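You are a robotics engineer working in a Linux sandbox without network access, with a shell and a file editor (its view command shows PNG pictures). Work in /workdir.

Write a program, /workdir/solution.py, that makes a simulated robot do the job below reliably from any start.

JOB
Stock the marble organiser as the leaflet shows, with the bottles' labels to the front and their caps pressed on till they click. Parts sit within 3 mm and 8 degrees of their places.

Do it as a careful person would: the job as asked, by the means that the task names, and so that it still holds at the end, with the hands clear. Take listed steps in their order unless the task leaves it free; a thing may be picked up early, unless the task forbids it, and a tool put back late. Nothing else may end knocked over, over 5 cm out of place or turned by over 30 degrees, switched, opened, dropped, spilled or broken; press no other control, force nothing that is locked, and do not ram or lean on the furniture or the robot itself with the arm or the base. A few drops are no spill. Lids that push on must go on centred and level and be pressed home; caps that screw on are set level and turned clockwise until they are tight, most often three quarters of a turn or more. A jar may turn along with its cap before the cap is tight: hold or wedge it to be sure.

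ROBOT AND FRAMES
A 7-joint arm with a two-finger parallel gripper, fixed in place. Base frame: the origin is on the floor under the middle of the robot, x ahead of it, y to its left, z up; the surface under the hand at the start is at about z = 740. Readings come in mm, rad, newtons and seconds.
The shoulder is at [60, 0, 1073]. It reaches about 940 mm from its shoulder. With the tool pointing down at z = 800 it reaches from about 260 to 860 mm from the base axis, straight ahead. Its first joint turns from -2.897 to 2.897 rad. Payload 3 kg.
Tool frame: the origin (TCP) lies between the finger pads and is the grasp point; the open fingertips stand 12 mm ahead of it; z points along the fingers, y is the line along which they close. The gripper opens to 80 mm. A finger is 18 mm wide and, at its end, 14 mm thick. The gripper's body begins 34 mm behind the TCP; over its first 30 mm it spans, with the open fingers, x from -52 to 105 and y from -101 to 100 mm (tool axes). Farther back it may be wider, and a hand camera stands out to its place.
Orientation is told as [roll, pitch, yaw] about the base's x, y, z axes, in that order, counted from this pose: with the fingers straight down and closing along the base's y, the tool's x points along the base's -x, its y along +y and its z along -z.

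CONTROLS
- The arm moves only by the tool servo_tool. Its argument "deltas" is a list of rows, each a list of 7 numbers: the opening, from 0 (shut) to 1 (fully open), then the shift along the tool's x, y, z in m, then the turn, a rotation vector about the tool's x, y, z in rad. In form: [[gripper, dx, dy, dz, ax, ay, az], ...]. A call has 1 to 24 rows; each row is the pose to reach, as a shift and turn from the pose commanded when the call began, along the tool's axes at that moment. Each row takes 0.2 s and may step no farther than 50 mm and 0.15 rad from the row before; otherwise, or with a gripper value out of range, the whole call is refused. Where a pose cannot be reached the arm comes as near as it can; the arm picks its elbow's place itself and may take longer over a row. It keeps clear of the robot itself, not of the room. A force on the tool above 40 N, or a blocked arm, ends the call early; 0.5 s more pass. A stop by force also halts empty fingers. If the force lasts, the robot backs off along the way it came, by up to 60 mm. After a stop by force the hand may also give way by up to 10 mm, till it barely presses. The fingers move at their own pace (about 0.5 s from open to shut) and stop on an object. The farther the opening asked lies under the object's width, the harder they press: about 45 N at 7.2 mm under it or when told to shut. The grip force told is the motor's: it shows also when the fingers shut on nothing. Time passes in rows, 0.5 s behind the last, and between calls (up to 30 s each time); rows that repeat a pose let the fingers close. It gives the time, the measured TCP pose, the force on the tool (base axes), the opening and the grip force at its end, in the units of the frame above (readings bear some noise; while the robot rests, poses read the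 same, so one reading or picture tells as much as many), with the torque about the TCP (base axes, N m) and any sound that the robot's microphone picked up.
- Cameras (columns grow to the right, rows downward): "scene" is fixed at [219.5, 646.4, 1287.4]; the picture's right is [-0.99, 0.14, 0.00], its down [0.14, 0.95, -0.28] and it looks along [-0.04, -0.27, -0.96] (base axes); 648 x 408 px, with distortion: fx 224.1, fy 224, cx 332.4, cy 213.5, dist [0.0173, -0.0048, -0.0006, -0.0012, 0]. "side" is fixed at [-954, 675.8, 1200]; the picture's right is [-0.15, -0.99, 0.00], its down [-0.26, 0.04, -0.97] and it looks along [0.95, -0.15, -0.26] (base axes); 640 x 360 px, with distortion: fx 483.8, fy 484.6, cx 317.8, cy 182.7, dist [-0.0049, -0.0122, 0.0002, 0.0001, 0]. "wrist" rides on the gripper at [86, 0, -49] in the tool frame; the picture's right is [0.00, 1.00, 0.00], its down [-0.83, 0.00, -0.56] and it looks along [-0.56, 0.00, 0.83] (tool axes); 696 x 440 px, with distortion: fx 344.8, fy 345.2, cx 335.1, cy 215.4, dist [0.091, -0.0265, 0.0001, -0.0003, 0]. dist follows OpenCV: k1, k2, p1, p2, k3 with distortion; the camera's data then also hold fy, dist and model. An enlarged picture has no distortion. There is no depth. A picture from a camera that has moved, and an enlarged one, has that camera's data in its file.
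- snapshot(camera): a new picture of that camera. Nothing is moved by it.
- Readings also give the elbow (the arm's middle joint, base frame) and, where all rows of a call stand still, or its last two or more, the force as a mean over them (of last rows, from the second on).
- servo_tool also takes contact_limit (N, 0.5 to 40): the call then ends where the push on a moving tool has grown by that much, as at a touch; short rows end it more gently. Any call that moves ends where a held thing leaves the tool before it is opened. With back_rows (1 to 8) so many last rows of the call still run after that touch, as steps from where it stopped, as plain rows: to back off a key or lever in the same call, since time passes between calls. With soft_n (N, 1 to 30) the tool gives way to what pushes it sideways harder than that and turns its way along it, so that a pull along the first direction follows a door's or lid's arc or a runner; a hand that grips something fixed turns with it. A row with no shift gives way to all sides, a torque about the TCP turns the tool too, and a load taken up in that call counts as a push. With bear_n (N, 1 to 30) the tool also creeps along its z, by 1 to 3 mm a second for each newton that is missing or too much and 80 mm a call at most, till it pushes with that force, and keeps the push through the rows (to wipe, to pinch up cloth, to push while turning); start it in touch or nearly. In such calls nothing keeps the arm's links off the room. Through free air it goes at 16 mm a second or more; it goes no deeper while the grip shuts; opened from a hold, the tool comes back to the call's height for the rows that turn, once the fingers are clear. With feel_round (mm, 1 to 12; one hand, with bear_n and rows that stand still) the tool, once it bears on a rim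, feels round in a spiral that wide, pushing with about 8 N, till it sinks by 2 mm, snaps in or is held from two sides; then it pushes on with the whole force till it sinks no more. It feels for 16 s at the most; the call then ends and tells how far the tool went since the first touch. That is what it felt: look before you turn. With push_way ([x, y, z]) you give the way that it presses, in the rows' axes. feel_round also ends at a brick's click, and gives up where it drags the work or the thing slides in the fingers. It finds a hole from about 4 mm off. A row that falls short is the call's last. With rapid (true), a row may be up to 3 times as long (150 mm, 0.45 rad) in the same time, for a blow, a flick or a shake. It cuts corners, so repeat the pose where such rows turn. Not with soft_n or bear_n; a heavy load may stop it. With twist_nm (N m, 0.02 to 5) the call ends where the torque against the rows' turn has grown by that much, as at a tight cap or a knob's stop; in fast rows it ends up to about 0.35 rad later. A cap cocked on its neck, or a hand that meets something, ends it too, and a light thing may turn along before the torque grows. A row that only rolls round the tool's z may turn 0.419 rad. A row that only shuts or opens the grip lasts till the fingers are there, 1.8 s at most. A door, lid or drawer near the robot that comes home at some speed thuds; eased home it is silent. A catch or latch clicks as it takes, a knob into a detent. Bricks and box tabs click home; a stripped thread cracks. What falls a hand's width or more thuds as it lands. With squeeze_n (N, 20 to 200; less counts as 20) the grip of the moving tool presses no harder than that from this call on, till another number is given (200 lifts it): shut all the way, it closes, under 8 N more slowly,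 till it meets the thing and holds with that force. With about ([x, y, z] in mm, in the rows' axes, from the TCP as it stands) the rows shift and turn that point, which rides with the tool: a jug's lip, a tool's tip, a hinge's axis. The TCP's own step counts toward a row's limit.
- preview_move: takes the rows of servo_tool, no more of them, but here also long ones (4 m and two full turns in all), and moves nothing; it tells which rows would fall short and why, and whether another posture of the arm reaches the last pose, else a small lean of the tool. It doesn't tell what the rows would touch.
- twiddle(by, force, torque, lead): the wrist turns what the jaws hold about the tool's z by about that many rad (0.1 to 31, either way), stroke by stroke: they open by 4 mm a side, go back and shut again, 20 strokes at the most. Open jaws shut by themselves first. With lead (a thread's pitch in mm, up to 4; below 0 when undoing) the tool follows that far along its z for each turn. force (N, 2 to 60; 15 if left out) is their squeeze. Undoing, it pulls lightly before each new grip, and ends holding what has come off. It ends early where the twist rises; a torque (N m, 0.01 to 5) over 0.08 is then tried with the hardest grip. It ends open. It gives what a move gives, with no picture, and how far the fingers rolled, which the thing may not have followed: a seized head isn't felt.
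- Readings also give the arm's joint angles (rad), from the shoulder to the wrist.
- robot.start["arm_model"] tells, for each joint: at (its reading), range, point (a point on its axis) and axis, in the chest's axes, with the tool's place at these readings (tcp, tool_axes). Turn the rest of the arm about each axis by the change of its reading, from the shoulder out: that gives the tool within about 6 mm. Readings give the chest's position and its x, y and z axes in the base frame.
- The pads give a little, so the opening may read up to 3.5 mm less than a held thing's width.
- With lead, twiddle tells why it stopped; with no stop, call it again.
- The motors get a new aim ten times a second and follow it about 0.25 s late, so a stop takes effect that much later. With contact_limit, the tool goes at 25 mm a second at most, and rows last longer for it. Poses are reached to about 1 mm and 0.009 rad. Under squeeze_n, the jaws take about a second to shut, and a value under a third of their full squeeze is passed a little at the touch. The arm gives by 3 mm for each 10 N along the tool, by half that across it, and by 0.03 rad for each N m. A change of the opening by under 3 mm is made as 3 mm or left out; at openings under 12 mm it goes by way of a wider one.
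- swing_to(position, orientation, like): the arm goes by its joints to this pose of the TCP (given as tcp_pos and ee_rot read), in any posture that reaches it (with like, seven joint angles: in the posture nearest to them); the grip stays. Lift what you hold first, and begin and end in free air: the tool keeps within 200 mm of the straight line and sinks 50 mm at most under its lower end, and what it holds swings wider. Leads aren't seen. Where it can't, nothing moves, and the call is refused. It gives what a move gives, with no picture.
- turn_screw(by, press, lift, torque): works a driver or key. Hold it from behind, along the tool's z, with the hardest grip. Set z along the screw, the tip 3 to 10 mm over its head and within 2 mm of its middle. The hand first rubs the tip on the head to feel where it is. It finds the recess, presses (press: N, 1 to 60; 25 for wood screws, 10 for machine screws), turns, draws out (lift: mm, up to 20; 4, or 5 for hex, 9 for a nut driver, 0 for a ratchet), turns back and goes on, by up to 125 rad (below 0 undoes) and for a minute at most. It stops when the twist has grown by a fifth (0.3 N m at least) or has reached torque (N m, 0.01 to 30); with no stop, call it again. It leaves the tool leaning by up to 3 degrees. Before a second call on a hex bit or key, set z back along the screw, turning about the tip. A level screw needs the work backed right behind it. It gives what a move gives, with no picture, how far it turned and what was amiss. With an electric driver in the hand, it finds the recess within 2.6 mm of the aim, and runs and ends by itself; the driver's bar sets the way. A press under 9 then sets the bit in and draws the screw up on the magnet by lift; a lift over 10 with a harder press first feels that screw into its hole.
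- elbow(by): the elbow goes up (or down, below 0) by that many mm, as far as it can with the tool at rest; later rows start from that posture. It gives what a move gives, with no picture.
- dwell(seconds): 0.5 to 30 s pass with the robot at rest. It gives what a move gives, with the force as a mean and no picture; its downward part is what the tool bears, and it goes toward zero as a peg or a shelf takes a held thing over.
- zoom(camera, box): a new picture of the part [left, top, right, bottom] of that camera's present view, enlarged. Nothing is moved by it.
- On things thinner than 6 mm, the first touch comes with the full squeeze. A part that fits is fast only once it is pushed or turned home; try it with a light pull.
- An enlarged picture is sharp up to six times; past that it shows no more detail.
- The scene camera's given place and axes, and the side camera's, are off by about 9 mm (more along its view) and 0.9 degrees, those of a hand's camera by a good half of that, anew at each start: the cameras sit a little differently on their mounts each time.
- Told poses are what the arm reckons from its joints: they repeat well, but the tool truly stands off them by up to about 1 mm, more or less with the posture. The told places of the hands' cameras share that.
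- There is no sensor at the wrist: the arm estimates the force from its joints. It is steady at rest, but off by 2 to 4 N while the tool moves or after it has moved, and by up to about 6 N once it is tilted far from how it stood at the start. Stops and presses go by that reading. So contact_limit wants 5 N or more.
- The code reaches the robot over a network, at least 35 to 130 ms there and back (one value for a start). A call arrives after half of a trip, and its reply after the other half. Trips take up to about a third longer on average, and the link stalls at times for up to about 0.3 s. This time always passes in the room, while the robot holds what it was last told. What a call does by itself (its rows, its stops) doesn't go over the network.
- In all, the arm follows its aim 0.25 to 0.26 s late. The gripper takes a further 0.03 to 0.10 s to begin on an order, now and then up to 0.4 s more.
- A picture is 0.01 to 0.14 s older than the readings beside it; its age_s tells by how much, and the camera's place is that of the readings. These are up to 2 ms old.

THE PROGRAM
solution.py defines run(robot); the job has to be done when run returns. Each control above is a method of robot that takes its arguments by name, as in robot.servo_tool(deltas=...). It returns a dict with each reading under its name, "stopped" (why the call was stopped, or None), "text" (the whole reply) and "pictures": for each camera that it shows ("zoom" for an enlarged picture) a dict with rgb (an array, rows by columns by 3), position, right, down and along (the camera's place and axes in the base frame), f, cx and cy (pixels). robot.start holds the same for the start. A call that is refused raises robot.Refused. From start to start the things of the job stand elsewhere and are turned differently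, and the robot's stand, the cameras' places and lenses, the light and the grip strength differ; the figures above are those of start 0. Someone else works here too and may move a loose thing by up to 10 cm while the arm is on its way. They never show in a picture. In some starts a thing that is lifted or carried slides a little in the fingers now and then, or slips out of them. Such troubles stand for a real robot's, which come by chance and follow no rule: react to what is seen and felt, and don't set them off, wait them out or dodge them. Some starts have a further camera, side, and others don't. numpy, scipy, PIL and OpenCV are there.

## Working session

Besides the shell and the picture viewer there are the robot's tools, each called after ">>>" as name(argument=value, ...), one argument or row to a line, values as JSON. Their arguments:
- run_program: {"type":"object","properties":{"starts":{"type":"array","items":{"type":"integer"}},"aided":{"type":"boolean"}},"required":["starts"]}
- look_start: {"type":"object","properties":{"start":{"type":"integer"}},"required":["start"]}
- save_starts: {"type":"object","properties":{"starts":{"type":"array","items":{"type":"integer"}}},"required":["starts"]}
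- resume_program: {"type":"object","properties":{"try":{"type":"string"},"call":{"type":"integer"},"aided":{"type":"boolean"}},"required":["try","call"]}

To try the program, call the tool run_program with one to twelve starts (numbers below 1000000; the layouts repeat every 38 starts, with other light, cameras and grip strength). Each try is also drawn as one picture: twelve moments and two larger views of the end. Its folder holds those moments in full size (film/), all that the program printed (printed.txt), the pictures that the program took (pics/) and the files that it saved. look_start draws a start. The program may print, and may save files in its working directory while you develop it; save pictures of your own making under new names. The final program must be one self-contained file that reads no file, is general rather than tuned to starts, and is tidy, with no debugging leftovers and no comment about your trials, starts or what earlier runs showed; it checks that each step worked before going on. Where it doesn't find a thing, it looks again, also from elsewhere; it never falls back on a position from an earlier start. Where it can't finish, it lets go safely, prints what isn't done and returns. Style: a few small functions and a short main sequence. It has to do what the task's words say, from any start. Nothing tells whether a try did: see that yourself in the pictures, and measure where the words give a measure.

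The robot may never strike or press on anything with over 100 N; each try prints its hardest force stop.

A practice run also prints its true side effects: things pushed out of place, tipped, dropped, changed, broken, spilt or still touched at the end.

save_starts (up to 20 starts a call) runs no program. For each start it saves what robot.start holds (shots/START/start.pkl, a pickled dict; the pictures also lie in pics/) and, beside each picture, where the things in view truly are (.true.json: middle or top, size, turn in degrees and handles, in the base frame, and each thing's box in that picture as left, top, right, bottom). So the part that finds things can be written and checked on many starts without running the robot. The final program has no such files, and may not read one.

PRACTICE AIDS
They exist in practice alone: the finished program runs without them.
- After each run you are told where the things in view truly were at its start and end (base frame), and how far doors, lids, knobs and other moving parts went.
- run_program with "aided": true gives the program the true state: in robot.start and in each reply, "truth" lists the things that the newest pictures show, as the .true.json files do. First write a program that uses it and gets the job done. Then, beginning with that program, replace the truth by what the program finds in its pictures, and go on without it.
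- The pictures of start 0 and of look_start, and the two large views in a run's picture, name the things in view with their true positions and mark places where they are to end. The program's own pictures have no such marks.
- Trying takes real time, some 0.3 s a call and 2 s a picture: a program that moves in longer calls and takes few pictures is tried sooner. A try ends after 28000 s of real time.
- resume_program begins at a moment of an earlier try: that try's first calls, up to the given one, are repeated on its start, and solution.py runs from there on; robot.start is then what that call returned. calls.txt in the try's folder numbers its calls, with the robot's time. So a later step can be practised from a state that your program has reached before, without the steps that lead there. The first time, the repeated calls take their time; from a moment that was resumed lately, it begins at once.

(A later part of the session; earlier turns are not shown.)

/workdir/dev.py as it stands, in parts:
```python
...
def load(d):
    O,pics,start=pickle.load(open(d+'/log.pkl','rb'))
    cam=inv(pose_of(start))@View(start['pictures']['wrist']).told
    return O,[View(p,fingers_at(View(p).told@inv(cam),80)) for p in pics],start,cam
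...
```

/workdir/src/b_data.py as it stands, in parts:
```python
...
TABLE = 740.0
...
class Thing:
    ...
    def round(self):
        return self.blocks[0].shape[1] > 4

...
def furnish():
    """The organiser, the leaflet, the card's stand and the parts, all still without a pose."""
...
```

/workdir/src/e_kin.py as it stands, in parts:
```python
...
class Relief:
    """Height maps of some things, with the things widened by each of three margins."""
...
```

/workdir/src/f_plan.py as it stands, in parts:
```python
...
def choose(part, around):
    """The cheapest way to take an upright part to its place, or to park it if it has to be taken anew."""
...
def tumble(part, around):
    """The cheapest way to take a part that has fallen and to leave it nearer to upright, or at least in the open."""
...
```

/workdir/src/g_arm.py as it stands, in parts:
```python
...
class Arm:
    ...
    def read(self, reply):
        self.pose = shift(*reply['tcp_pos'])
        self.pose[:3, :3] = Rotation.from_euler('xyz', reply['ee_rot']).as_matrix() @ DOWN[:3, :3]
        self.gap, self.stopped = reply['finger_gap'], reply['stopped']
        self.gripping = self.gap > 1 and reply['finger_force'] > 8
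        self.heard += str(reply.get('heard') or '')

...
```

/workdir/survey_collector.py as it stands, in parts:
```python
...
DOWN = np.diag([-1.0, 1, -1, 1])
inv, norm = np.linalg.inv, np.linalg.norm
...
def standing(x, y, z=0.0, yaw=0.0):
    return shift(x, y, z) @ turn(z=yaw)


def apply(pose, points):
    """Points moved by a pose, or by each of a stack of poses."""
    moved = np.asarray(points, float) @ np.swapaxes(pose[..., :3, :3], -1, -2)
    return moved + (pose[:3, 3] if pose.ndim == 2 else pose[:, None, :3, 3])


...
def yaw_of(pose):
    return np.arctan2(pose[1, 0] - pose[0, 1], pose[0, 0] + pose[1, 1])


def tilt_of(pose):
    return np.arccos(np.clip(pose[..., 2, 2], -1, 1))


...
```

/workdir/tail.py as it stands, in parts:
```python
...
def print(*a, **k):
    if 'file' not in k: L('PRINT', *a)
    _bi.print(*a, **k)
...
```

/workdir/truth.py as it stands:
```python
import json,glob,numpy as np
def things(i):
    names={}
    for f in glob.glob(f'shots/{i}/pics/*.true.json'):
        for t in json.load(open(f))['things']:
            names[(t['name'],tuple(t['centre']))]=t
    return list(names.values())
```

>>> run_program(
  starts=[52,53,54,55,56,57,58,59,60,61,62,63],
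)

```text
start 52: the program ran to its end; ended at 1137 s after 630 calls; force stops 0; side effects: none; picture: runs/030_start52/film.png
truly, at the start (base frame, mm): small shampoo bottle middle [387.0, -224.0, 774.0], turned -111.0 degrees; small conditioner bottle middle [478.0, -318.0, 774.0], turned 111.0 degrees; small bath gel bottle middle [530.0, -78.0, 774.0], turned -141.0 degrees; small lotion bottle middle [470.0, -151.0, 774.0], turned -41.0 degrees; dental kit carton middle [685.0, -135.0, 757.0], turned 124.0 degrees; comb carton middle [598.0, -241.0, 760.0], turned 76.0 degrees; shower cap carton middle [-23.0, -550.0, 766.0], turned -43.0 degrees; sewing kit carton middle [92.0, -781.0, 762.0], turned -148.0 degrees; smoked glass middle [363.0, -810.0, 779.0], turned 116.0 degrees; smoked glass middle [64.0, -714.0, 779.0], turned -112.0 degrees; cotton pad jar middle [-129.0, -726.0, 762.0], turned 54.0 degrees; bamboo lid middle [-149.0, -617.0, 752.0], turned -12.0 degrees; bath salts jar middle [202.0, -692.0, 767.0], turned 127.0 degrees; cork stopper middle [49.0, -403.0, 750.0], turned 162.0 degrees; welcome card middle [-39.0, -704.0, 772.0], turned -45.0 degrees; black bottle cap middle [588.0, -65.0, 748.0], turned -159.0 degrees
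truly, at the end (base frame, mm): small shampoo bottle middle [419.0, -363.0, 780.0], turned -135.0 degrees; small conditioner bottle middle [385.0, -397.0, 780.0], turned -135.0 degrees; small bath gel bottle middle [351.0, -430.0, 780.0], turned -134.0 degrees; small lotion bottle middle [317.0, -464.0, 780.0], turned -135.0 degrees; dental kit carton middle [334.0, -368.0, 763.0], turned 45.0 degrees; comb carton middle [304.0, -339.0, 766.0], turned 45.0 degrees; shower cap carton middle [305.0, -275.0, 772.0], turned -135.0 degrees; sewing kit carton middle [246.0, -335.0, 768.0], turned -135.0 degrees; smoked glass middle [222.0, -550.0, 785.0], turned 162.0 degrees; smoked glass middle [271.0, -500.0, 785.0], turned -112.0 degrees; cotton pad jar middle [191.0, -409.0, 768.0], turned 84.0 degrees; bamboo lid middle [191.0, -410.0, 795.0], turned -1.0 degrees; bath salts jar middle [133.0, -459.0, 773.0], turned -158.0 degrees; cork stopper middle [133.0, -460.0, 802.0], turned 177.0 degrees; welcome card middle [202.0, -483.0, 774.0], turned -135.0 degrees; black bottle cap middle [351.0, -430.0, 812.0], turned 128.0 degrees
glass: stopped on the way (stopped in row 10: the held thing left the tool; the commanded pose is now the measured one)
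sewing kit: stopped on the way (stopped in row 3: the held thing left the tool; the commanded pose is now the measured one)
bamboo lid: the fingers closed to 0.0 mm
bamboo lid: stopped on the way (stopped in row 3: the held thing left the tool; the commanded pose is now the measured one)
The organiser is stocked.

start 53: the program ran to its end; ended at 1193 s after 654 calls; force stops 0; side effects: none; picture: runs/030_start53/film.png
truly, at the start (base frame, mm): small shampoo bottle middle [509.0, 314.0, 774.0], turned -54.0 degrees; small conditioner bottle middle [509.0, 261.0, 774.0], turned -14.0 degrees; small bath gel bottle middle [552.0, 430.0, 774.0], turned 9.0 degrees; small lotion bottle middle [611.0, 383.0, 774.0], turned -61.0 degrees; dental kit carton middle [850.0, 372.0, 757.0], turned 93.0 degrees; comb carton middle [649.0, 262.0, 760.0], turned -25.0 degrees; shower cap carton middle [611.0, -486.0, 766.0], turned -166.0 degrees; sewing kit carton middle [489.0, -406.0, 762.0], turned -63.0 degrees; smoked glass middle [855.0, -261.0, 779.0], turned 77.0 degrees; smoked glass middle [752.0, -235.0, 779.0], turned -55.0 degrees; cotton pad jar middle [423.0, -7.0, 762.0], turned -20.0 degrees; bamboo lid middle [438.0, -246.0, 752.0], turned 2.0 degrees; bath salts jar middle [584.0, -314.0, 767.0], turned 50.0 degrees; cork stopper middle [621.0, -224.0, 750.0], turned 135.0 degrees; welcome card middle [570.0, -425.0, 772.0], turned 0.0 degrees; black bottle cap middle [416.0, 397.0, 748.0], turned -110.0 degrees
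truly, at the end (base frame, mm): small shampoo bottle middle [652.0, 140.0, 780.0], turned -94.0 degrees; small conditioner bottle middle [653.0, 91.0, 780.0], turned -90.0 degrees; small bath gel bottle middle [652.0, 44.0, 780.0], turned -90.0 degrees; small lotion bottle middle [653.0, -5.0, 780.0], turned -90.0 degrees; dental kit carton middle [596.0, 76.0, 763.0], turned 90.0 degrees; comb carton middle [554.0, 76.0, 766.0], turned 90.0 degrees; shower cap carton middle [510.0, 122.0, 772.0], turned -90.0 degrees; sewing kit carton middle [510.0, 37.0, 768.0], turned 90.0 degrees; smoked glass middle [646.0, -132.0, 785.0], turned 122.0 degrees; smoked glass middle [646.0, -63.0, 785.0], turned -152.0 degrees; cotton pad jar middle [524.0, -54.0, 768.0], turned -37.0 degrees; bamboo lid middle [524.0, -54.0, 795.0], turned 32.0 degrees; bath salts jar middle [521.0, -130.0, 773.0], turned 35.0 degrees; cork stopper middle [521.0, -130.0, 802.0], turned 45.0 degrees; welcome card middle [584.0, -98.0, 774.0], turned -90.0 degrees; black bottle cap middle [653.0, 91.0, 812.0], turned -18.0 degrees
glass: stopped while lifting (stopped in row 5: the held thing left the tool; the commanded pose is now the measured one)
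card: it does not go in
cotton pad jar: stopped while lifting (stopped in row 5: the held thing left the tool; the commanded pose is now the measured one)
The organiser is stocked.

start 54: the program ran to its end; ended at 841 s after 519 calls; force stops 0; side effects: none; picture: runs/030_start54/film.png
truly, at the start (base frame, mm): small shampoo bottle middle [166.0, 483.0, 774.0], turned 12.0 degrees; small conditioner bottle middle [266.0, 455.0, 774.0], turned -68.0 degrees; small bath gel bottle middle [127.0, 636.0, 774.0], turned -77.0 degrees; small lotion bottle middle [160.0, 556.0, 774.0], turned -4.0 degrees; dental kit carton middle [329.0, 579.0, 757.0], turned -108.0 degrees; comb carton middle [283.0, 728.0, 760.0], turned -130.0 degrees; shower cap carton middle [376.0, 135.0, 766.0], turned -136.0 degrees; sewing kit carton middle [715.0, 122.0, 762.0], turned -154.0 degrees; smoked glass middle [658.0, 197.0, 779.0], turned -120.0 degrees; smoked glass middle [599.0, 14.0, 779.0], turned 55.0 degrees; cotton pad jar middle [454.0, 79.0, 762.0], turned -122.0 degrees; bamboo lid middle [574.0, -66.0, 752.0], turned -141.0 degrees; bath salts jar middle [807.0, 60.0, 767.0], turned -70.0 degrees; cork stopper middle [696.0, 277.0, 750.0], turned -75.0 degrees; welcome card middle [739.0, -4.0, 772.0], turned 45.0 degrees; black bottle cap middle [217.0, 522.0, 748.0], turned -56.0 degrees
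truly, at the end (base frame, mm): small shampoo bottle middle [397.0, 455.0, 780.0], turned -45.0 degrees; small conditioner bottle middle [432.0, 420.0, 780.0], turned -45.0 degrees; small bath gel bottle middle [465.0, 386.0, 780.0], turned -44.0 degrees; small lotion bottle middle [500.0, 353.0, 780.0], turned -45.0 degrees; dental kit carton middle [403.0, 370.0, 763.0], turned -45.0 degrees; comb carton middle [373.0, 340.0, 766.0], turned -45.0 degrees; shower cap carton middle [309.0, 341.0, 772.0], turned -45.0 degrees; sewing kit carton middle [369.0, 281.0, 768.0], turned 135.0 degrees; smoked glass middle [536.0, 307.0, 785.0], turned -150.0 degrees; smoked glass middle [586.0, 258.0, 785.0], turned 47.0 degrees; cotton pad jar middle [445.0, 227.0, 768.0], turned -107.0 degrees; bamboo lid middle [444.0, 227.0, 795.0], turned -111.0 degrees; bath salts jar middle [495.0, 170.0, 773.0], turned -70.0 degrees; cork stopper middle [495.0, 170.0, 802.0], turned -90.0 degrees; welcome card middle [517.0, 238.0, 774.0], turned -45.0 degrees; black bottle cap middle [465.0, 386.0, 812.0], turned -101.0 degrees
glass: stopped on the way (stopped in row 12: the held thing left the tool; the commanded pose is now the measured one)
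The organiser is stocked.

start 55: the program ran to its end; ended at 900 s after 529 calls; force stops 0; side effects: none; picture: runs/030_start55/film.png
truly, at the start (base frame, mm): small shampoo bottle middle [309.0, 625.0, 774.0], turned -134.0 degrees; small conditioner bottle middle [286.0, 513.0, 774.0], turned -145.0 degrees; small bath gel bottle middle [100.0, 654.0, 774.0], turned -36.0 degrees; small lotion bottle middle [204.0, 669.0, 774.0], turned 12.0 degrees; dental kit carton middle [215.0, 813.0, 757.0], turned -123.0 degrees; comb carton middle [453.0, 793.0, 760.0], turned 128.0 degrees; shower cap carton middle [697.0, 188.0, 766.0], turned 149.0 degrees; sewing kit carton middle [629.0, 75.0, 762.0], turned 47.0 degrees; smoked glass middle [653.0, 393.0, 779.0], turned -33.0 degrees; smoked glass middle [912.0, 209.0, 779.0], turned -131.0 degrees; cotton pad jar middle [827.0, 136.0, 762.0], turned -140.0 degrees; bamboo lid middle [568.0, 169.0, 752.0], turned 116.0 degrees; bath salts jar middle [762.0, -16.0, 767.0], turned 97.0 degrees; cork stopper middle [644.0, -5.0, 750.0], turned 44.0 degrees; welcome card middle [739.0, 67.0, 772.0], turned 45.0 degrees; black bottle cap middle [37.0, 610.0, 748.0], turned -75.0 degrees
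truly, at the end (base frame, mm): small shampoo bottle middle [398.0, 526.0, 780.0], turned -46.0 degrees; small conditioner bottle middle [432.0, 491.0, 780.0], turned -45.0 degrees; small bath gel bottle middle [466.0, 457.0, 780.0], turned -46.0 degrees; small lotion bottle middle [500.0, 424.0, 780.0], turned -44.0 degrees; dental kit carton middle [404.0, 441.0, 763.0], turned -45.0 degrees; comb carton middle [374.0, 410.0, 766.0], turned 135.0 degrees; shower cap carton middle [310.0, 412.0, 772.0], turned -45.0 degrees; sewing kit carton middle [370.0, 353.0, 768.0], turned 135.0 degrees; smoked glass middle [585.0, 329.0, 785.0], turned -77.0 degrees; smoked glass middle [536.0, 378.0, 785.0], turned -40.0 degrees; cotton pad jar middle [444.0, 296.0, 768.0], turned -125.0 degrees; bamboo lid middle [444.0, 297.0, 795.0], turned 161.0 degrees; bath salts jar middle [495.0, 241.0, 773.0], turned 97.0 degrees; cork stopper middle [496.0, 241.0, 802.0], turned 74.0 degrees; welcome card middle [517.0, 309.0, 774.0], turned -45.0 degrees; black bottle cap middle [432.0, 491.0, 812.0], turned -166.0 degrees
The organiser is stocked.

start 56: the program ran to its end; ended at 803 s after 493 calls; force stops 0; side effects: none; picture: runs/030_start56/film.png
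truly, at the start (base frame, mm): small shampoo bottle middle [69.0, 442.0, 774.0], turned -1.0 degrees; small conditioner bottle middle [164.0, 514.0, 774.0], turned -121.0 degrees; small bath gel bottle middle [47.0, 692.0, 774.0], turned -34.0 degrees; small lotion bottle middle [136.0, 605.0, 774.0], turned 36.0 degrees; dental kit carton middle [210.0, 632.0, 757.0], turned 141.0 degrees; comb carton middle [229.0, 799.0, 760.0], turned -118.0 degrees; shower cap carton middle [188.0, 333.0, 766.0], turned 56.0 degrees; sewing kit carton middle [616.0, -42.0, 762.0], turned 107.0 degrees; smoked glass middle [626.0, 309.0, 779.0], turned -130.0 degrees; smoked glass middle [739.0, 456.0, 779.0], turned -114.0 degrees; cotton pad jar middle [750.0, 194.0, 762.0], turned -59.0 degrees; bamboo lid middle [486.0, 141.0, 752.0], turned -29.0 degrees; bath salts jar middle [617.0, 121.0, 767.0], turned 156.0 degrees; cork stopper middle [678.0, -6.0, 750.0], turned 132.0 degrees; welcome card middle [668.0, 67.0, 772.0], turned 45.0 degrees; black bottle cap middle [73.0, 573.0, 748.0], turned -29.0 degrees
truly, at the end (base frame, mm): small shampoo bottle middle [327.0, 525.0, 780.0], turned -45.0 degrees; small conditioner bottle middle [361.0, 491.0, 780.0], turned -44.0 degrees; small bath gel bottle middle [395.0, 457.0, 780.0], turned -46.0 degrees; small lotion bottle middle [428.0, 423.0, 780.0], turned -45.0 degrees; dental kit carton middle [333.0, 440.0, 763.0], turned 135.0 degrees; comb carton middle [303.0, 410.0, 766.0], turned -45.0 degrees; shower cap carton middle [239.0, 412.0, 772.0], turned 135.0 degrees; sewing kit carton middle [299.0, 351.0, 768.0], turned -45.0 degrees; smoked glass middle [466.0, 377.0, 785.0], turned -70.0 degrees; smoked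 glass middle [514.0, 329.0, 785.0], turned -99.0 degrees; cotton pad jar middle [373.0, 298.0, 768.0], turned -30.0 degrees; bamboo lid middle [374.0, 298.0, 795.0], turned 16.0 degrees; bath salts jar middle [424.0, 240.0, 773.0], turned 142.0 degrees; cork stopper middle [425.0, 241.0, 802.0], turned -160.0 degrees; welcome card middle [448.0, 308.0, 774.0], turned -45.0 degrees; black bottle cap middle [395.0, 457.0, 812.0], turned -120.0 degrees
The organiser is stocked.

start 57: the program ran to its end; ended at 827 s after 494 calls; force stops 0; side effects: none; picture: runs/030_start57/film.png
truly, at the start (base frame, mm): small shampoo bottle middle [416.0, 274.0, 774.0], turned -83.0 degrees; small conditioner bottle middle [517.0, 217.0, 774.0], turned -147.0 degrees; small bath gel bottle middle [404.0, 360.0, 774.0], turned -92.0 degrees; small lotion bottle middle [492.0, 389.0, 774.0], turned -68.0 degrees; dental kit carton middle [670.0, 324.0, 757.0], turned -102.0 degrees; comb carton middle [613.0, 150.0, 760.0], turned -90.0 degrees; shower cap carton middle [412.0, -210.0, 766.0], turned 171.0 degrees; sewing kit carton middle [738.0, -290.0, 762.0], turned -148.0 degrees; smoked glass middle [499.0, -261.0, 779.0], turned 166.0 degrees; smoked glass middle [357.0, -392.0, 779.0], turned 89.0 degrees; cotton pad jar middle [664.0, -196.0, 762.0], turned 168.0 degrees; bamboo lid middle [492.0, -523.0, 752.0], turned 107.0 degrees; bath salts jar middle [633.0, -109.0, 767.0], turned -156.0 degrees; cork stopper middle [333.0, -186.0, 750.0], turned -165.0 degrees; welcome card middle [470.0, -425.0, 772.0], turned 0.0 degrees; black bottle cap middle [311.0, 352.0, 748.0], turned -110.0 degrees
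truly, at the end (base frame, mm): small shampoo bottle middle [553.0, 141.0, 780.0], turned -90.0 degrees; small conditioner bottle middle [552.0, 93.0, 780.0], turned -90.0 degrees; small bath gel bottle middle [553.0, 44.0, 780.0], turned -90.0 degrees; small lotion bottle middle [552.0, -4.0, 780.0], turned -90.0 degrees; dental kit carton middle [496.0, 77.0, 763.0], turned -90.0 degrees; comb carton middle [455.0, 77.0, 766.0], turned 90.0 degrees; shower cap carton middle [410.0, 122.0, 772.0], turned -90.0 degrees; sewing kit carton middle [411.0, 38.0, 768.0], turned -90.0 degrees; smoked glass middle [546.0, -61.0, 785.0], turned -120.0 degrees; smoked glass middle [547.0, -132.0, 785.0], turned 88.0 degrees; cotton pad jar middle [424.0, -54.0, 768.0], turned 153.0 degrees; bamboo lid middle [425.0, -53.0, 795.0], turned 137.0 degrees; bath salts jar middle [420.0, -129.0, 773.0], turned 9.0 degrees; cork stopper middle [421.0, -129.0, 802.0], turned -165.0 degrees; welcome card middle [485.0, -98.0, 774.0], turned -90.0 degrees; black bottle cap middle [552.0, 93.0, 812.0], turned -154.0 degrees
The organiser is stocked.

start 58: the program ran to its end; ended at 1173 s after 651 calls; force stops 0; side effects: none; picture: runs/030_start58/film.png
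truly, at the start (base frame, mm): small shampoo bottle middle [217.0, 365.0, 774.0], turned -3.0 degrees; small conditioner bottle middle [325.0, 419.0, 774.0], turned -102.0 degrees; small bath gel bottle middle [250.0, 687.0, 774.0], turned -59.0 degrees; small lotion bottle middle [320.0, 509.0, 774.0], turned 21.0 degrees; dental kit carton middle [169.0, 553.0, 757.0], turned 127.0 degrees; comb carton middle [456.0, 597.0, 760.0], turned -180.0 degrees; shower cap carton middle [376.0, 213.0, 766.0], turned -106.0 degrees; sewing kit carton middle [658.0, -60.0, 762.0], turned 89.0 degrees; smoked glass middle [717.0, 96.0, 779.0], turned 107.0 degrees; smoked glass middle [733.0, 350.0, 779.0], turned 94.0 degrees; cotton pad jar middle [546.0, 57.0, 762.0], turned -155.0 degrees; bamboo lid middle [810.0, -107.0, 752.0], turned 179.0 degrees; bath salts jar middle [757.0, 221.0, 767.0], turned 165.0 degrees; cork stopper middle [902.0, 86.0, 750.0], turned 32.0 degrees; welcome card middle [810.0, -4.0, 772.0], turned 45.0 degrees; black bottle cap middle [126.0, 440.0, 748.0], turned -51.0 degrees
truly, at the end (base frame, mm): small shampoo bottle middle [469.0, 455.0, 780.0], turned -46.0 degrees; small conditioner bottle middle [502.0, 421.0, 780.0], turned -43.0 degrees; small bath gel bottle middle [536.0, 387.0, 780.0], turned -45.0 degrees; small lotion bottle middle [571.0, 352.0, 780.0], turned -44.0 degrees; dental kit carton middle [475.0, 369.0, 763.0], turned -45.0 degrees; comb carton middle [444.0, 339.0, 766.0], turned 135.0 degrees; shower cap carton middle [380.0, 341.0, 772.0], turned -45.0 degrees; sewing kit carton middle [439.0, 282.0, 768.0], turned 135.0 degrees; smoked glass middle [607.0, 307.0, 785.0], turned 77.0 degrees; smoked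 glass middle [656.0, 257.0, 785.0], turned 49.0 degrees; cotton pad jar middle [515.0, 226.0, 768.0], turned -139.0 degrees; bamboo lid middle [516.0, 225.0, 795.0], turned -136.0 degrees; bath salts jar middle [566.0, 170.0, 773.0], turned 149.0 degrees; cork stopper middle [567.0, 170.0, 802.0], turned 62.0 degrees; welcome card middle [589.0, 237.0, 774.0], turned -45.0 degrees; black bottle cap middle [571.0, 352.0, 812.0], turned -129.0 degrees
cap: stopped on the way (stopped in row 4: the held thing left the tool; the commanded pose is now the measured one)
glass: things have moved
shower cap: stopped on the way (stopped in row 11: the held thing left the tool; the commanded pose is now the measured one)
The organiser is stocked.

start 59: the program ran to its end; ended at 876 s after 518 calls; force stops 0; side effects: none; picture: runs/030_start59/film.png
truly, at the start (base frame, mm): small shampoo bottle middle [145.0, 545.0, 774.0], turned -23.0 degrees; small conditioner bottle middle [204.0, 558.0, 774.0], turned 58.0 degrees; small bath gel bottle middle [35.0, 698.0, 774.0], turned -54.0 degrees; small lotion bottle middle [102.0, 612.0, 774.0], turned 49.0 degrees; dental kit carton middle [262.0, 667.0, 757.0], turned -18.0 degrees; comb carton middle [344.0, 799.0, 760.0], turned -108.0 degrees; shower cap carton middle [526.0, 479.0, 766.0], turned -34.0 degrees; sewing kit carton middle [645.0, 328.0, 762.0], turned 162.0 degrees; smoked glass middle [679.0, 236.0, 779.0], turned -117.0 degrees; smoked glass middle [542.0, 155.0, 779.0], turned 51.0 degrees; cotton pad jar middle [780.0, 254.0, 762.0], turned -35.0 degrees; bamboo lid middle [411.0, 122.0, 752.0], turned 137.0 degrees; bath salts jar middle [724.0, -9.0, 767.0], turned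 -176.0 degrees; cork stopper middle [635.0, 172.0, 750.0], turned -157.0 degrees; welcome card middle [668.0, 67.0, 772.0], turned 45.0 degrees; black bottle cap middle [-27.0, 559.0, 748.0], turned -57.0 degrees
truly, at the end (base frame, mm): small shampoo bottle middle [328.0, 525.0, 780.0], turned -45.0 degrees; small conditioner bottle middle [361.0, 491.0, 780.0], turned -45.0 degrees; small bath gel bottle middle [395.0, 457.0, 780.0], turned -45.0 degrees; small lotion bottle middle [428.0, 424.0, 780.0], turned -44.0 degrees; dental kit carton middle [333.0, 441.0, 763.0], turned -45.0 degrees; comb carton middle [302.0, 410.0, 766.0], turned -45.0 degrees; shower cap carton middle [238.0, 412.0, 772.0], turned 135.0 degrees; sewing kit carton middle [299.0, 352.0, 768.0], turned 135.0 degrees; smoked glass middle [514.0, 328.0, 785.0], turned -147.0 degrees; smoked glass middle [465.0, 378.0, 785.0], turned 126.0 degrees; cotton pad jar middle [373.0, 297.0, 768.0], turned -6.0 degrees; bamboo lid middle [373.0, 297.0, 795.0], turned 151.0 degrees; bath salts jar middle [424.0, 241.0, 773.0], turned -176.0 degrees; cork stopper middle [424.0, 241.0, 802.0], turned -141.0 degrees; welcome card middle [447.0, 307.0, 774.0], turned -45.0 degrees; black bottle cap middle [361.0, 491.0, 812.0], turned -163.0 degrees
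The organiser is stocked.

start 60: the program ran to its end; ended at 1192 s after 712 calls; force stops 0; side effects: none; picture: runs/030_start60/film.png
truly, at the start (base frame, mm): small shampoo bottle middle [238.0, 411.0, 774.0], turned -8.0 degrees; small conditioner bottle middle [279.0, 491.0, 774.0], turned -73.0 degrees; small bath gel bottle middle [114.0, 545.0, 774.0], turned -45.0 degrees; small lotion bottle middle [205.0, 497.0, 774.0], turned 19.0 degrees; dental kit carton middle [349.0, 658.0, 757.0], turned -125.0 degrees; comb carton middle [168.0, 708.0, 760.0], turned 78.0 degrees; shower cap carton middle [307.0, 213.0, 766.0], turned 32.0 degrees; sewing kit carton middle [846.0, 245.0, 762.0], turned 62.0 degrees; smoked glass middle [619.0, -30.0, 779.0], turned -144.0 degrees; smoked glass middle [607.0, 121.0, 779.0], turned -177.0 degrees; cotton pad jar middle [546.0, 460.0, 762.0], turned -31.0 degrees; bamboo lid middle [406.0, 104.0, 752.0], turned 117.0 degrees; bath salts jar middle [854.0, 52.0, 767.0], turned 33.0 degrees; cork stopper middle [807.0, -24.0, 750.0], turned 150.0 degrees; welcome card middle [739.0, -4.0, 772.0], turned 45.0 degrees; black bottle cap middle [53.0, 574.0, 748.0], turned -25.0 degrees
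truly, at the end (base frame, mm): small shampoo bottle middle [398.0, 453.0, 780.0], turned -45.0 degrees; small conditioner bottle middle [431.0, 420.0, 780.0], turned -45.0 degrees; small bath gel bottle middle [465.0, 386.0, 780.0], turned -45.0 degrees; small lotion bottle middle [500.0, 352.0, 780.0], turned -45.0 degrees; dental kit carton middle [404.0, 369.0, 763.0], turned -45.0 degrees; comb carton middle [373.0, 340.0, 766.0], turned 135.0 degrees; shower cap carton middle [309.0, 341.0, 772.0], turned 135.0 degrees; sewing kit carton middle [370.0, 282.0, 768.0], turned 135.0 degrees; smoked glass middle [585.0, 258.0, 785.0], turned -159.0 degrees; smoked glass middle [536.0, 308.0, 785.0], turned 153.0 degrees; cotton pad jar middle [444.0, 226.0, 768.0], turned 164.0 degrees; bamboo lid middle [444.0, 226.0, 795.0], turned 132.0 degrees; bath salts jar middle [495.0, 169.0, 773.0], turned 33.0 degrees; cork stopper middle [495.0, 169.0, 802.0], turned 180.0 degrees; welcome card middle [517.0, 238.0, 774.0], turned 135.0 degrees; black bottle cap middle [431.0, 420.0, 812.0], turned -130.0 degrees
card: stopped while lifting (stopped in row 5: the held thing left the tool; the commanded pose is now the measured one)
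The organiser is stocked.

start 61: the program ran to its end; ended at 792 s after 487 calls; force stops 0; side effects: none; picture: runs/030_start61/film.png
truly, at the start (base frame, mm): small shampoo bottle middle [163.0, 651.0, 774.0], turned -15.0 degrees; small conditioner bottle middle [229.0, 635.0, 774.0], turned -97.0 degrees; small bath gel bottle middle [77.0, 768.0, 774.0], turned -87.0 degrees; small lotion bottle middle [287.0, 731.0, 774.0], turned -10.0 degrees; dental kit carton middle [62.0, 588.0, 757.0], turned 143.0 degrees; comb carton middle [154.0, 806.0, 760.0], turned 118.0 degrees; shower cap carton middle [765.0, 493.0, 766.0], turned -153.0 degrees; sewing kit carton middle [549.0, 135.0, 762.0], turned -30.0 degrees; smoked glass middle [456.0, 223.0, 779.0], turned -143.0 degrees; smoked glass middle [690.0, 328.0, 779.0], turned 62.0 degrees; cotton pad jar middle [658.0, 484.0, 762.0], turned -152.0 degrees; bamboo lid middle [310.0, 318.0, 752.0], turned -158.0 degrees; bath salts jar middle [617.0, 362.0, 767.0], turned -151.0 degrees; cork stopper middle [572.0, 282.0, 750.0], turned 117.0 degrees; welcome card middle [704.0, 173.0, 772.0], turned 45.0 degrees; black bottle cap middle [125.0, 692.0, 748.0], turned -43.0 degrees
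truly, at the end (base frame, mm): small shampoo bottle middle [362.0, 632.0, 780.0], turned -45.0 degrees; small conditioner bottle middle [397.0, 597.0, 780.0], turned -45.0 degrees; small bath gel bottle middle [430.0, 562.0, 780.0], turned -45.0 degrees; small lotion bottle middle [464.0, 529.0, 780.0], turned -45.0 degrees; dental kit carton middle [368.0, 547.0, 763.0], turned 135.0 degrees; comb carton middle [338.0, 517.0, 766.0], turned 135.0 degrees; shower cap carton middle [274.0, 518.0, 772.0], turned -45.0 degrees; sewing kit carton middle [334.0, 458.0, 768.0], turned 135.0 degrees; smoked glass middle [500.0, 483.0, 785.0], turned -83.0 degrees; smoked glass middle [549.0, 434.0, 785.0], turned 32.0 degrees; cotton pad jar middle [409.0, 403.0, 768.0], turned 178.0 degrees; bamboo lid middle [409.0, 403.0, 795.0], turned -158.0 degrees; bath salts jar middle [460.0, 346.0, 773.0], turned -60.0 degrees; cork stopper middle [460.0, 347.0, 802.0], turned 117.0 degrees; welcome card middle [482.0, 414.0, 774.0], turned -45.0 degrees; black bottle cap middle [397.0, 597.0, 812.0], turned 1.0 degrees
The organiser is stocked.

start 62: the program ran to its end; ended at 1121 s after 574 calls; force stops 0; side effects: none; picture: runs/030_start62/film.png
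truly, at the start (base frame, mm): small shampoo bottle middle [415.0, 241.0, 774.0], turned -30.0 degrees; small conditioner bottle middle [476.0, 283.0, 774.0], turned -148.0 degrees; small bath gel bottle middle [415.0, 309.0, 774.0], turned -88.0 degrees; small lotion bottle middle [423.0, 393.0, 774.0], turned -42.0 degrees; dental kit carton middle [539.0, 367.0, 757.0], turned 79.0 degrees; comb carton middle [643.0, 398.0, 760.0], turned -106.0 degrees; shower cap carton middle [521.0, -284.0, 766.0], turned -102.0 degrees; sewing kit carton middle [338.0, 45.0, 762.0], turned -93.0 degrees; smoked glass middle [651.0, -118.0, 779.0], turned 75.0 degrees; smoked glass middle [855.0, -207.0, 779.0], turned 28.0 degrees; cotton pad jar middle [381.0, -486.0, 762.0], turned -6.0 degrees; bamboo lid middle [363.0, -331.0, 752.0], turned 105.0 degrees; bath salts jar middle [422.0, -249.0, 767.0], turned 24.0 degrees; cork stopper middle [722.0, -243.0, 750.0], turned 89.0 degrees; welcome card middle [470.0, -425.0, 772.0], turned 0.0 degrees; black bottle cap middle [313.0, 382.0, 748.0], turned -100.0 degrees
truly, at the end (base frame, mm): small shampoo bottle middle [553.0, 140.0, 780.0], turned -91.0 degrees; small conditioner bottle middle [553.0, 93.0, 780.0], turned -89.0 degrees; small bath gel bottle middle [553.0, 44.0, 780.0], turned -89.0 degrees; small lotion bottle middle [553.0, -4.0, 780.0], turned -91.0 degrees; dental kit carton middle [497.0, 76.0, 763.0], turned 90.0 degrees; comb carton middle [454.0, 76.0, 766.0], turned -90.0 degrees; shower cap carton middle [410.0, 122.0, 772.0], turned 90.0 degrees; sewing kit carton middle [409.0, 37.0, 768.0], turned -90.0 degrees; smoked glass middle [546.0, -62.0, 785.0], turned 135.0 degrees; smoked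 glass middle [909.0, -168.0, 779.0], turned 28.0 degrees; cotton pad jar middle [424.0, -54.0, 768.0], turned 39.0 degrees; bamboo lid middle [425.0, -54.0, 795.0], turned 135.0 degrees; bath salts jar middle [421.0, -130.0, 773.0], turned 9.0 degrees; cork stopper middle [421.0, -130.0, 802.0], turned 89.0 degrees; welcome card middle [485.0, -99.0, 774.0], turned -90.0 degrees; black bottle cap middle [553.0, 140.0, 812.0], turned -161.0 degrees
glass: things have moved
glass: there is no room to grip it
glass: there is no room to grip it
glass: there is no room to grip it
Not done: glass

start 63: the program ran to its end; ended at 882 s after 528 calls; force stops 0; side effects: none; picture: runs/030_start63/film.png
truly, at the start (base frame, mm): small shampoo bottle middle [173.0, 483.0, 774.0], turned -17.0 degrees; small conditioner bottle middle [214.0, 597.0, 774.0], turned -144.0 degrees; small bath gel bottle middle [93.0, 751.0, 774.0], turned -138.0 degrees; small lotion bottle middle [164.0, 654.0, 774.0], turned -16.0 degrees; dental kit carton middle [252.0, 708.0, 757.0], turned 143.0 degrees; comb carton middle [153.0, 833.0, 760.0], turned 82.0 degrees; shower cap carton middle [633.0, 348.0, 766.0], turned 71.0 degrees; sewing kit carton middle [768.0, 231.0, 762.0], turned -5.0 degrees; smoked glass middle [695.0, 407.0, 779.0], turned -105.0 degrees; smoked glass middle [610.0, 241.0, 779.0], turned -92.0 degrees; cotton pad jar middle [572.0, 152.0, 762.0], turned -93.0 degrees; bamboo lid middle [731.0, 46.0, 752.0], turned -102.0 degrees; bath salts jar middle [381.0, 295.0, 767.0], turned -21.0 degrees; cork stopper middle [465.0, 220.0, 750.0], turned -25.0 degrees; welcome card middle [704.0, 173.0, 772.0], turned 45.0 degrees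; black bottle cap middle [-9.0, 665.0, 748.0], turned -59.0 degrees
truly, at the end (base frame, mm): small shampoo bottle middle [362.0, 632.0, 780.0], turned -44.0 degrees; small conditioner bottle middle [396.0, 597.0, 780.0], turned -44.0 degrees; small bath gel bottle middle [430.0, 564.0, 780.0], turned -50.0 degrees; small lotion bottle middle [463.0, 529.0, 780.0], turned -45.0 degrees; dental kit carton middle [368.0, 546.0, 763.0], turned 135.0 degrees; comb carton middle [338.0, 517.0, 766.0], turned -45.0 degrees; shower cap carton middle [275.0, 517.0, 772.0], turned 135.0 degrees; sewing kit carton middle [333.0, 458.0, 768.0], turned 135.0 degrees; smoked glass middle [500.0, 483.0, 785.0], turned -45.0 degrees; smoked glass middle [550.0, 434.0, 785.0], turned -137.0 degrees; cotton pad jar middle [409.0, 403.0, 768.0], turned -63.0 degrees; bamboo lid middle [408.0, 403.0, 795.0], turned -57.0 degrees; bath salts jar middle [459.0, 347.0, 773.0], turned -61.0 degrees; cork stopper middle [459.0, 347.0, 802.0], turned -10.0 degrees; welcome card middle [482.0, 414.0, 774.0], turned -45.0 degrees; black bottle cap middle [396.0, 597.0, 812.0], turned -58.0 degrees
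The organiser is stocked.
```

View /workdir/runs/030_start62/film.png

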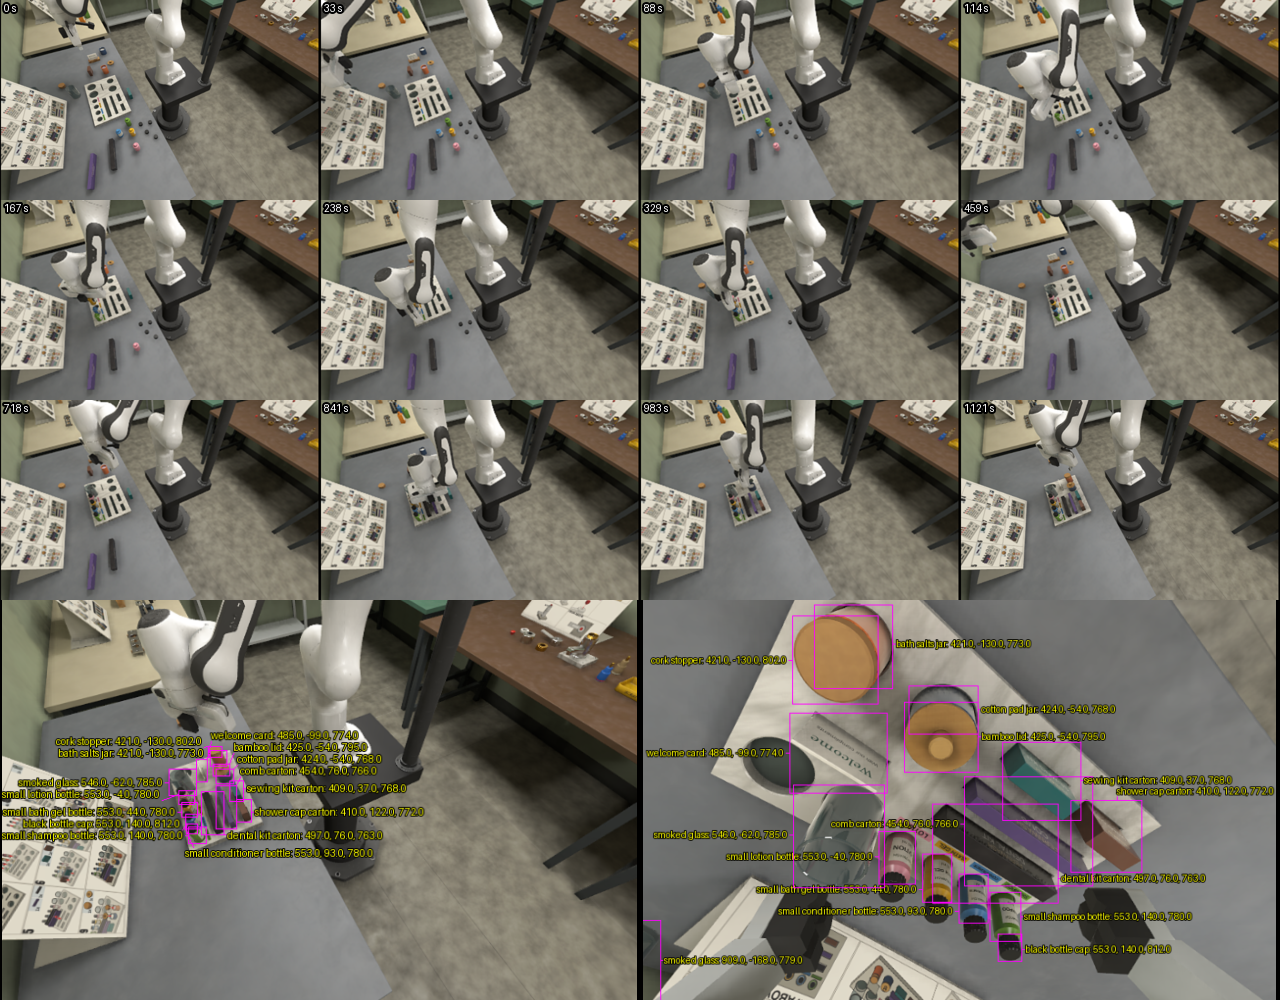

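```bash
cd /workdir && ls runs/030_start62/pics | wc -l; ls runs/030_start62/pics | sed -n '1,6p'; ls runs/030_start62/film; cat rec.py | head -50; cat dev.py | head -60
```

```text
326
000_scene.json
000_scene.png
000_side.json
000_side.png
000_wrist.json
000_wrist.png
00_0s.png
01_33s.png
02_88s.png
03_114s.png
04_167s.png
05_238s.png
06_329s.png
07_459s.png
08_718s.png
09_841s.png
10_983s.png
11_1121s.png
from dev import *
import json
class Run:
    def __init__(s,d):
        s.d=d; s.__dict__.update(pickle.load(open(d+'/rec.pkl','rb'))); s.start=int(d.split('start')[1])
        s.rec=[r for r in s.rec if r['camera']=='wrist']
        files=sorted(glob.glob(d+'/pics/*_wrist.json'),key=lambda f:int(f.split('/')[-1].split('_')[0]))[1:]
        for r,f in zip(s.rec,files): r['file']=f
        s.org=pickle.load(open(d+'/end.pkl','rb'))[0][1]
    def view(s,r,colours=False):
        j=json.load(open(r['file'])); j['rgb']=cv2.imread(r['file'][:-4]+'png')[:,:,::-1]
        v=View(j,[apply(r['tool'],b) for b in finger_blocks(r['gap'],1.5)],s.mount,s.bias); v.tool=r['tool']
        if colours: v.name_colours(s.grey)
        return v
    def things(s,r):
        o,l,st,P=furnish(); T=[o,l,st,*P]
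        for t,p in zip(T,r['poses']): t.pose=p
        if r['held'] is not None: T[r['held']].pose=r['tool']@r['hold']
        return T
    def where(s,fn): return [r for r in s.rec if fn in r['stack']]
def truth_of(r,t,within=12):
    tr=r['truth'] or (); tr=tr['things'] if isinstance(tr,dict) else tr
    mid=apply(t.pose,[0,0,t.corners[:,2].max()/2])
    c=[x for x in tr if abs(x['size'][0]-np.ptp(t.corners[:,0]))<2 and norm(x['centre']-mid)<within]
    return c[0] if c else None
def runs(*pats): return [Run(d) for p in pats for d in sorted(glob.glob('runs/'+p))]
def edge_offsets(v,t,others,far=3):
    """model points, and the offset (mm, outward in the picture plane) of the nearest strong edge"""
    p,n=outline(v,t,others); offs=np.arange(-far,far+.1,.5)
    if len(p)<5: return None
    at=v.project(apply(t.pose,p)); s=contrast(v,at,n,offs); k=s.argmax(1).clip(1,len(offs)-2); i=np.arange(len(p))
    a,b,c=s[i,k-1],s[i,k],s[i,k+1]
    return p,n,offs[k]+.25*(c-a)/np.maximum(2*b-a-c,1e-3),(b>8)&(b>=a)&(b>=c)
def fit_shape(insts,make,x,spread,iters=3,far=3):
    """insts: (thing, views, others); make(thing,*x) sets its blocks"""
    x=np.array(x,float)
    for it in range(iters):
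        H=np.eye(len(x))*.5; g=np.zeros(len(x)); cnt=0; ss=[]
        for t,V,O in insts:
            make(t,*x)
            if any(spread): align(t,V,O,spread,(3,3))
            J=[];R=[]
            for v in V:
                make(t,*x); e=edge_offsets(v,t,O,far)
                if e is None: continue
                p,n,o,ok=e; at=v.project(apply(t.pose,p)); cols=[]
                c0=t.corners.copy(); tree=np.vstack([c0]+([t.marks[0]] if t.marks is not None else []))
                for j in range(len(x)):
                    make(t,*(x+np.eye(len(x))[j]*.01)); c1=np.vstack([t.corners]+([t.marks[0]] if t.marks is not None else []))
                    dp=move_of(p,t,tree,c1-tree); cols.append(((v.project(apply(t.pose,p+dp))-at)*n).sum(1)*100)
import glob,pickle,time,sys
exec(''.join(open(f).read() for f in sorted(glob.glob('src/*.py')) if f[4] in PARTS_) if (PARTS_:='abcde') else '')
from truth import things
np.set_printoptions(precision=2,suppress=True,linewidth=170)
def pose_of(r):
    p=shift(*r['tcp_pos']); p[:3,:3]=Rotation.from_euler('xyz',r['ee_rot']).as_matrix(); return p@DOWN
def fingers_at(tool,gap):
    out=[]
    for s in (-1,1):
        out+=[apply(tool,box(21,17,-10,13.5)+[0,s*(gap/2+7),0]),apply(tool,box(24,30,-36,-6)+[0,s*(gap/2+13.5),0])]
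    return out
def load(d):
    O,pics,start=pickle.load(open(d+'/log.pkl','rb'))
    cam=inv(pose_of(start))@View(start['pictures']['wrist']).told
    return O,[View(p,fingers_at(View(p).told@inv(cam),80)) for p in pics],start,cam
def draw(view,things,scale=1):
    im=cv2.resize(np.uint8(view.image[:,:,::-1]**(1/2.2)*255),None,fx=scale,fy=scale,interpolation=cv2.INTER_CUBIC); im[cv2.resize(view.free,None,fx=scale,fy=scale,interpolation=0)==0]//=2
    for t in things:
        if t.pose is None: continue
        p,n=outline(view,t,things)
        for q in view.project(apply(t.pose,p)): cv2.circle(im,tuple(np.int32(((q+.5)*scale-.5).round())),0 if scale<2 else 1,(0,0,255),-1)
    return im
def sheet(ims,cols,scale=1,out='v/a.png'):
    ims=list(ims)+[ims[0]*0]*(-len(ims)%cols)
    cv2.imwrite(out,cv2.resize(np.vstack([np.hstack(ims[k:k+cols]) for k in range(0,len(ims),cols)]),None,fx=scale,fy=scale,interpolation=cv2.INTER_AREA))

KEY={'shampoo':0,'conditioner':1,'gel':2,'lotion':3,'cap':4,'glass':8,'dental':10,'comb':11,'shower':12,'sewing':13,'card':14,'cotton':15,'salts':16,'bamboo':17,'cork':18}
def true_things(i):
    out={}
    for t in things(i%38):
        w=t['name'].split(); k=[KEY[x] for x in w if x in KEY][0]
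        if k in out: k+=1
        out[k]=furnish()[3][k]; out[k].pose=standing(*t['centre'][:2],TABLE+4*(k==14),np.radians(t['yaw']))
    return out
def calibrated(d):
    O,V,start,cam=load(d); pose,m=pickle.load(open(d+'/cal.pkl','rb'))
    for v in V: v.pose=v.told@m
    grey=table_grey(V[:12],pose)
    for v in V: v.name_colours(grey)
    org=furnish()[0]; org.pose=pose
    return org,V,int(d.split('start')[1])
```

```bash
cd /workdir && ls -d runs/*start24 ; cat > t48.py <<'EOF'
import glob,pickle,sys
exec(''.join(open(f).read() for f in sorted(glob.glob('src/*.py'))))
np.set_printoptions(precision=2,suppress=True,linewidth=170)
ends={}
for f in sorted(glob.glob('runs/02[3-9]*/end.pkl')):
    e=pickle.load(open(f,'rb')); s=int(f.split('start')[1].split('/')[0])
    if e[0][1] is not None and e[1][1] is not None: ends[s]=e
for s,e in ends.items():
    r=inv(e[0][1])@e[1][1]; print(s, e[0][1][:2,3], round(np.degrees(yaw_of(e[0][1]))), 'leaflet', r[:2,3], round(np.degrees(yaw_of(r))))
EOF
python3 t48.py; ls runs/030_start62/pics | sed -n '150,215p' | tr '\n' ' ' | sed 's/[0-9]*_wrist.json//g'; grep -c . runs/030_start62/calls.txt
```

```text
runs/018_start24
runs/020_start24
12 [480.95 339.39] -45 leaflet [-93.8  263.24] -10
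14 [ 268.28 -410.02] -135 leaflet [-123.37  231.45] -3
2 [480.02 -50.17] -90 leaflet [107.38 270.25] 7
23 [410.3  480.45] -45 leaflet [-109.42  178.23] -3
25 [409.38 481.16] -45 leaflet [-107.81  231.  ] -16
27 [428.98 199.95] -90 leaflet [ 32.31 192.47] -2
28 [ 268.43 -410.52] -135 leaflet [-41.19 269.32] 3
31 [410.22 339.47] -45 leaflet [ -1.22 196.18] 5
32 [479.44  50.1 ] -90 leaflet [-16.62 234.23] -9
33 [446.19 303.15] -45 leaflet [ 52.59 259.47] -9
36 [444.96 303.53] -45 leaflet [ 27.02 264.7 ] -3
37 [480.46 268.34] -45 leaflet [ 67.26 260.62] 11
38 [338.9  410.24] -45 leaflet [ 41.6  265.57] 0
39 [444.71 375.41] -45 leaflet [  7.68 263.82] 4
34 [530.3    0.23] -90 leaflet [117.43 236.62] -2
5 [444.92 374.64] -45 leaflet [108.15 267.99] 2
9 [ 268.17 -409.94] -135 leaflet [-51.02 244.19] 4
19 [480.11  -0.57] -90 leaflet [ 17.54 277.01] 0
26 [374.58 445.68] -45 leaflet [-65.91 265.62] -3
41 [515.95 304.77] -45 leaflet [ -0.13 253.51] 0
42 [410.31 410.47] -45 leaflet [ 33.24 246.29] 4
43 [445.26 374.13] -45 leaflet [107.74 268.  ] 1
44 [374.01 445.1 ] -45 leaflet [ 42.53 243.68] -2
45 [ 339.51 -338.  ] -135 leaflet [-49.79 261.44] -7
46 [445.45 445.47] -45 leaflet [ 19.42 247.65] -4
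47 [ 268.4  -409.47] -135 leaflet [-50.95 243.88] 4
48 [480.25 -99.82] -90 leaflet [-80.19 238.02] 4
49 [429.46 300.18] -90 leaflet [ 35.62 234.64] -2
50 [481.32 339.48] -45 leaflet [-94.08 263.05] -10
51 [516.48 303.95] -45 leaflet [ -4.11 223.8 ] 1
299_wrist.png  302_wrist.png  304_wrist.png  309_wrist.png  312_wrist.png  316_wrist.png  319_wrist.png  321_wrist.png  325_wrist.png  328_wrist.png  330_wrist.png  334_wrist.png  339_wrist.png  341_wrist.png  345_wrist.png  349_wrist.png  353_wrist.png  356_wrist.png  358_wrist.png  362_wrist.png  367_wrist.png  371_wrist.png  374_wrist.png  378_wrist.png  381_wrist.png  383_wrist.png  385_wrist.png  387_wrist.png  389_wrist.png  391_wrist.png  393_wrist.png  395_wrist.png  398_wrist.png  574
```

```bash
cd /workdir && cat > t49.py <<'EOF'
import glob,pickle,sys
exec(''.join(open(f).read() for f in sorted(glob.glob('src/*.py'))))
np.set_printoptions(precision=2,suppress=True,linewidth=170)
e=pickle.load(open('runs/020_start24/end.pkl','rb'))
o,l,st,P=furnish(); o.pose,l.pose=e[0][1],e[1][1]
print(o.pose[:3,3],l.pose[:3,3],np.degrees(yaw_of(l.pose))); print(apply(l.pose,l.corners))
g=P[9]
def test(g,x,y):
    g.pose=standing(x,y,TABLE); rel=Relief([o,l])
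    return choose(g,rel) or tumble(g,rel)
for x,y in ((855,-207),(909,-168),(909,-180),(909,-190)):
    p=test(g,x,y); print(x,y,inv(l.pose)[:2]@[x,y,740,1],p and (p.target is None, np.degrees(tilt_of(g.pose@p.grasp@DOWN))))
EOF
python3 t49.py; python3 - <<'EOF'
import cv2,numpy as np,glob
fs=sorted(glob.glob('/workdir/runs/030_start62/pics/*_wrist.png'),key=lambda f:int(f.split('/')[-1].split('_')[0]))
print([f.split('/')[-1][:3] for f in fs[50:95]])
EOF
```

```text
[480.69   0.66 740.  ] [739.01 102.73 740.  ] -97.90713089694336
[[ 711.15  -97.84  743.  ]
 [ 879.54 -121.23  743.  ]
 [ 935.25  279.92  743.  ]
 [ 766.87  303.31  743.  ]
 [ 875.58 -120.68 1015.  ]
 [ 879.54 -121.23 1015.  ]
 [ 935.25  279.92 1015.  ]
 [ 931.29  280.47 1015.  ]]
855 -207 [290.83 157.5 ] (False, np.float64(14.999999999999996))
909 -168 [244.77 205.62] None
909 -180 [256.66 207.27] None
909 -190 [266.57 208.64] None
['204', '208', '210', '215', '229', '232', '234', '236', '239', '241', '247', '261', '263', '265', '267', '270', '272', '277', '285', '287', '293', '299', '302', '304', '309', '312', '316', '319', '321', '325', '328', '330', '334', '339', '341', '345', '349', '353', '356', '358', '362', '367', '371', '374', '378']
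```

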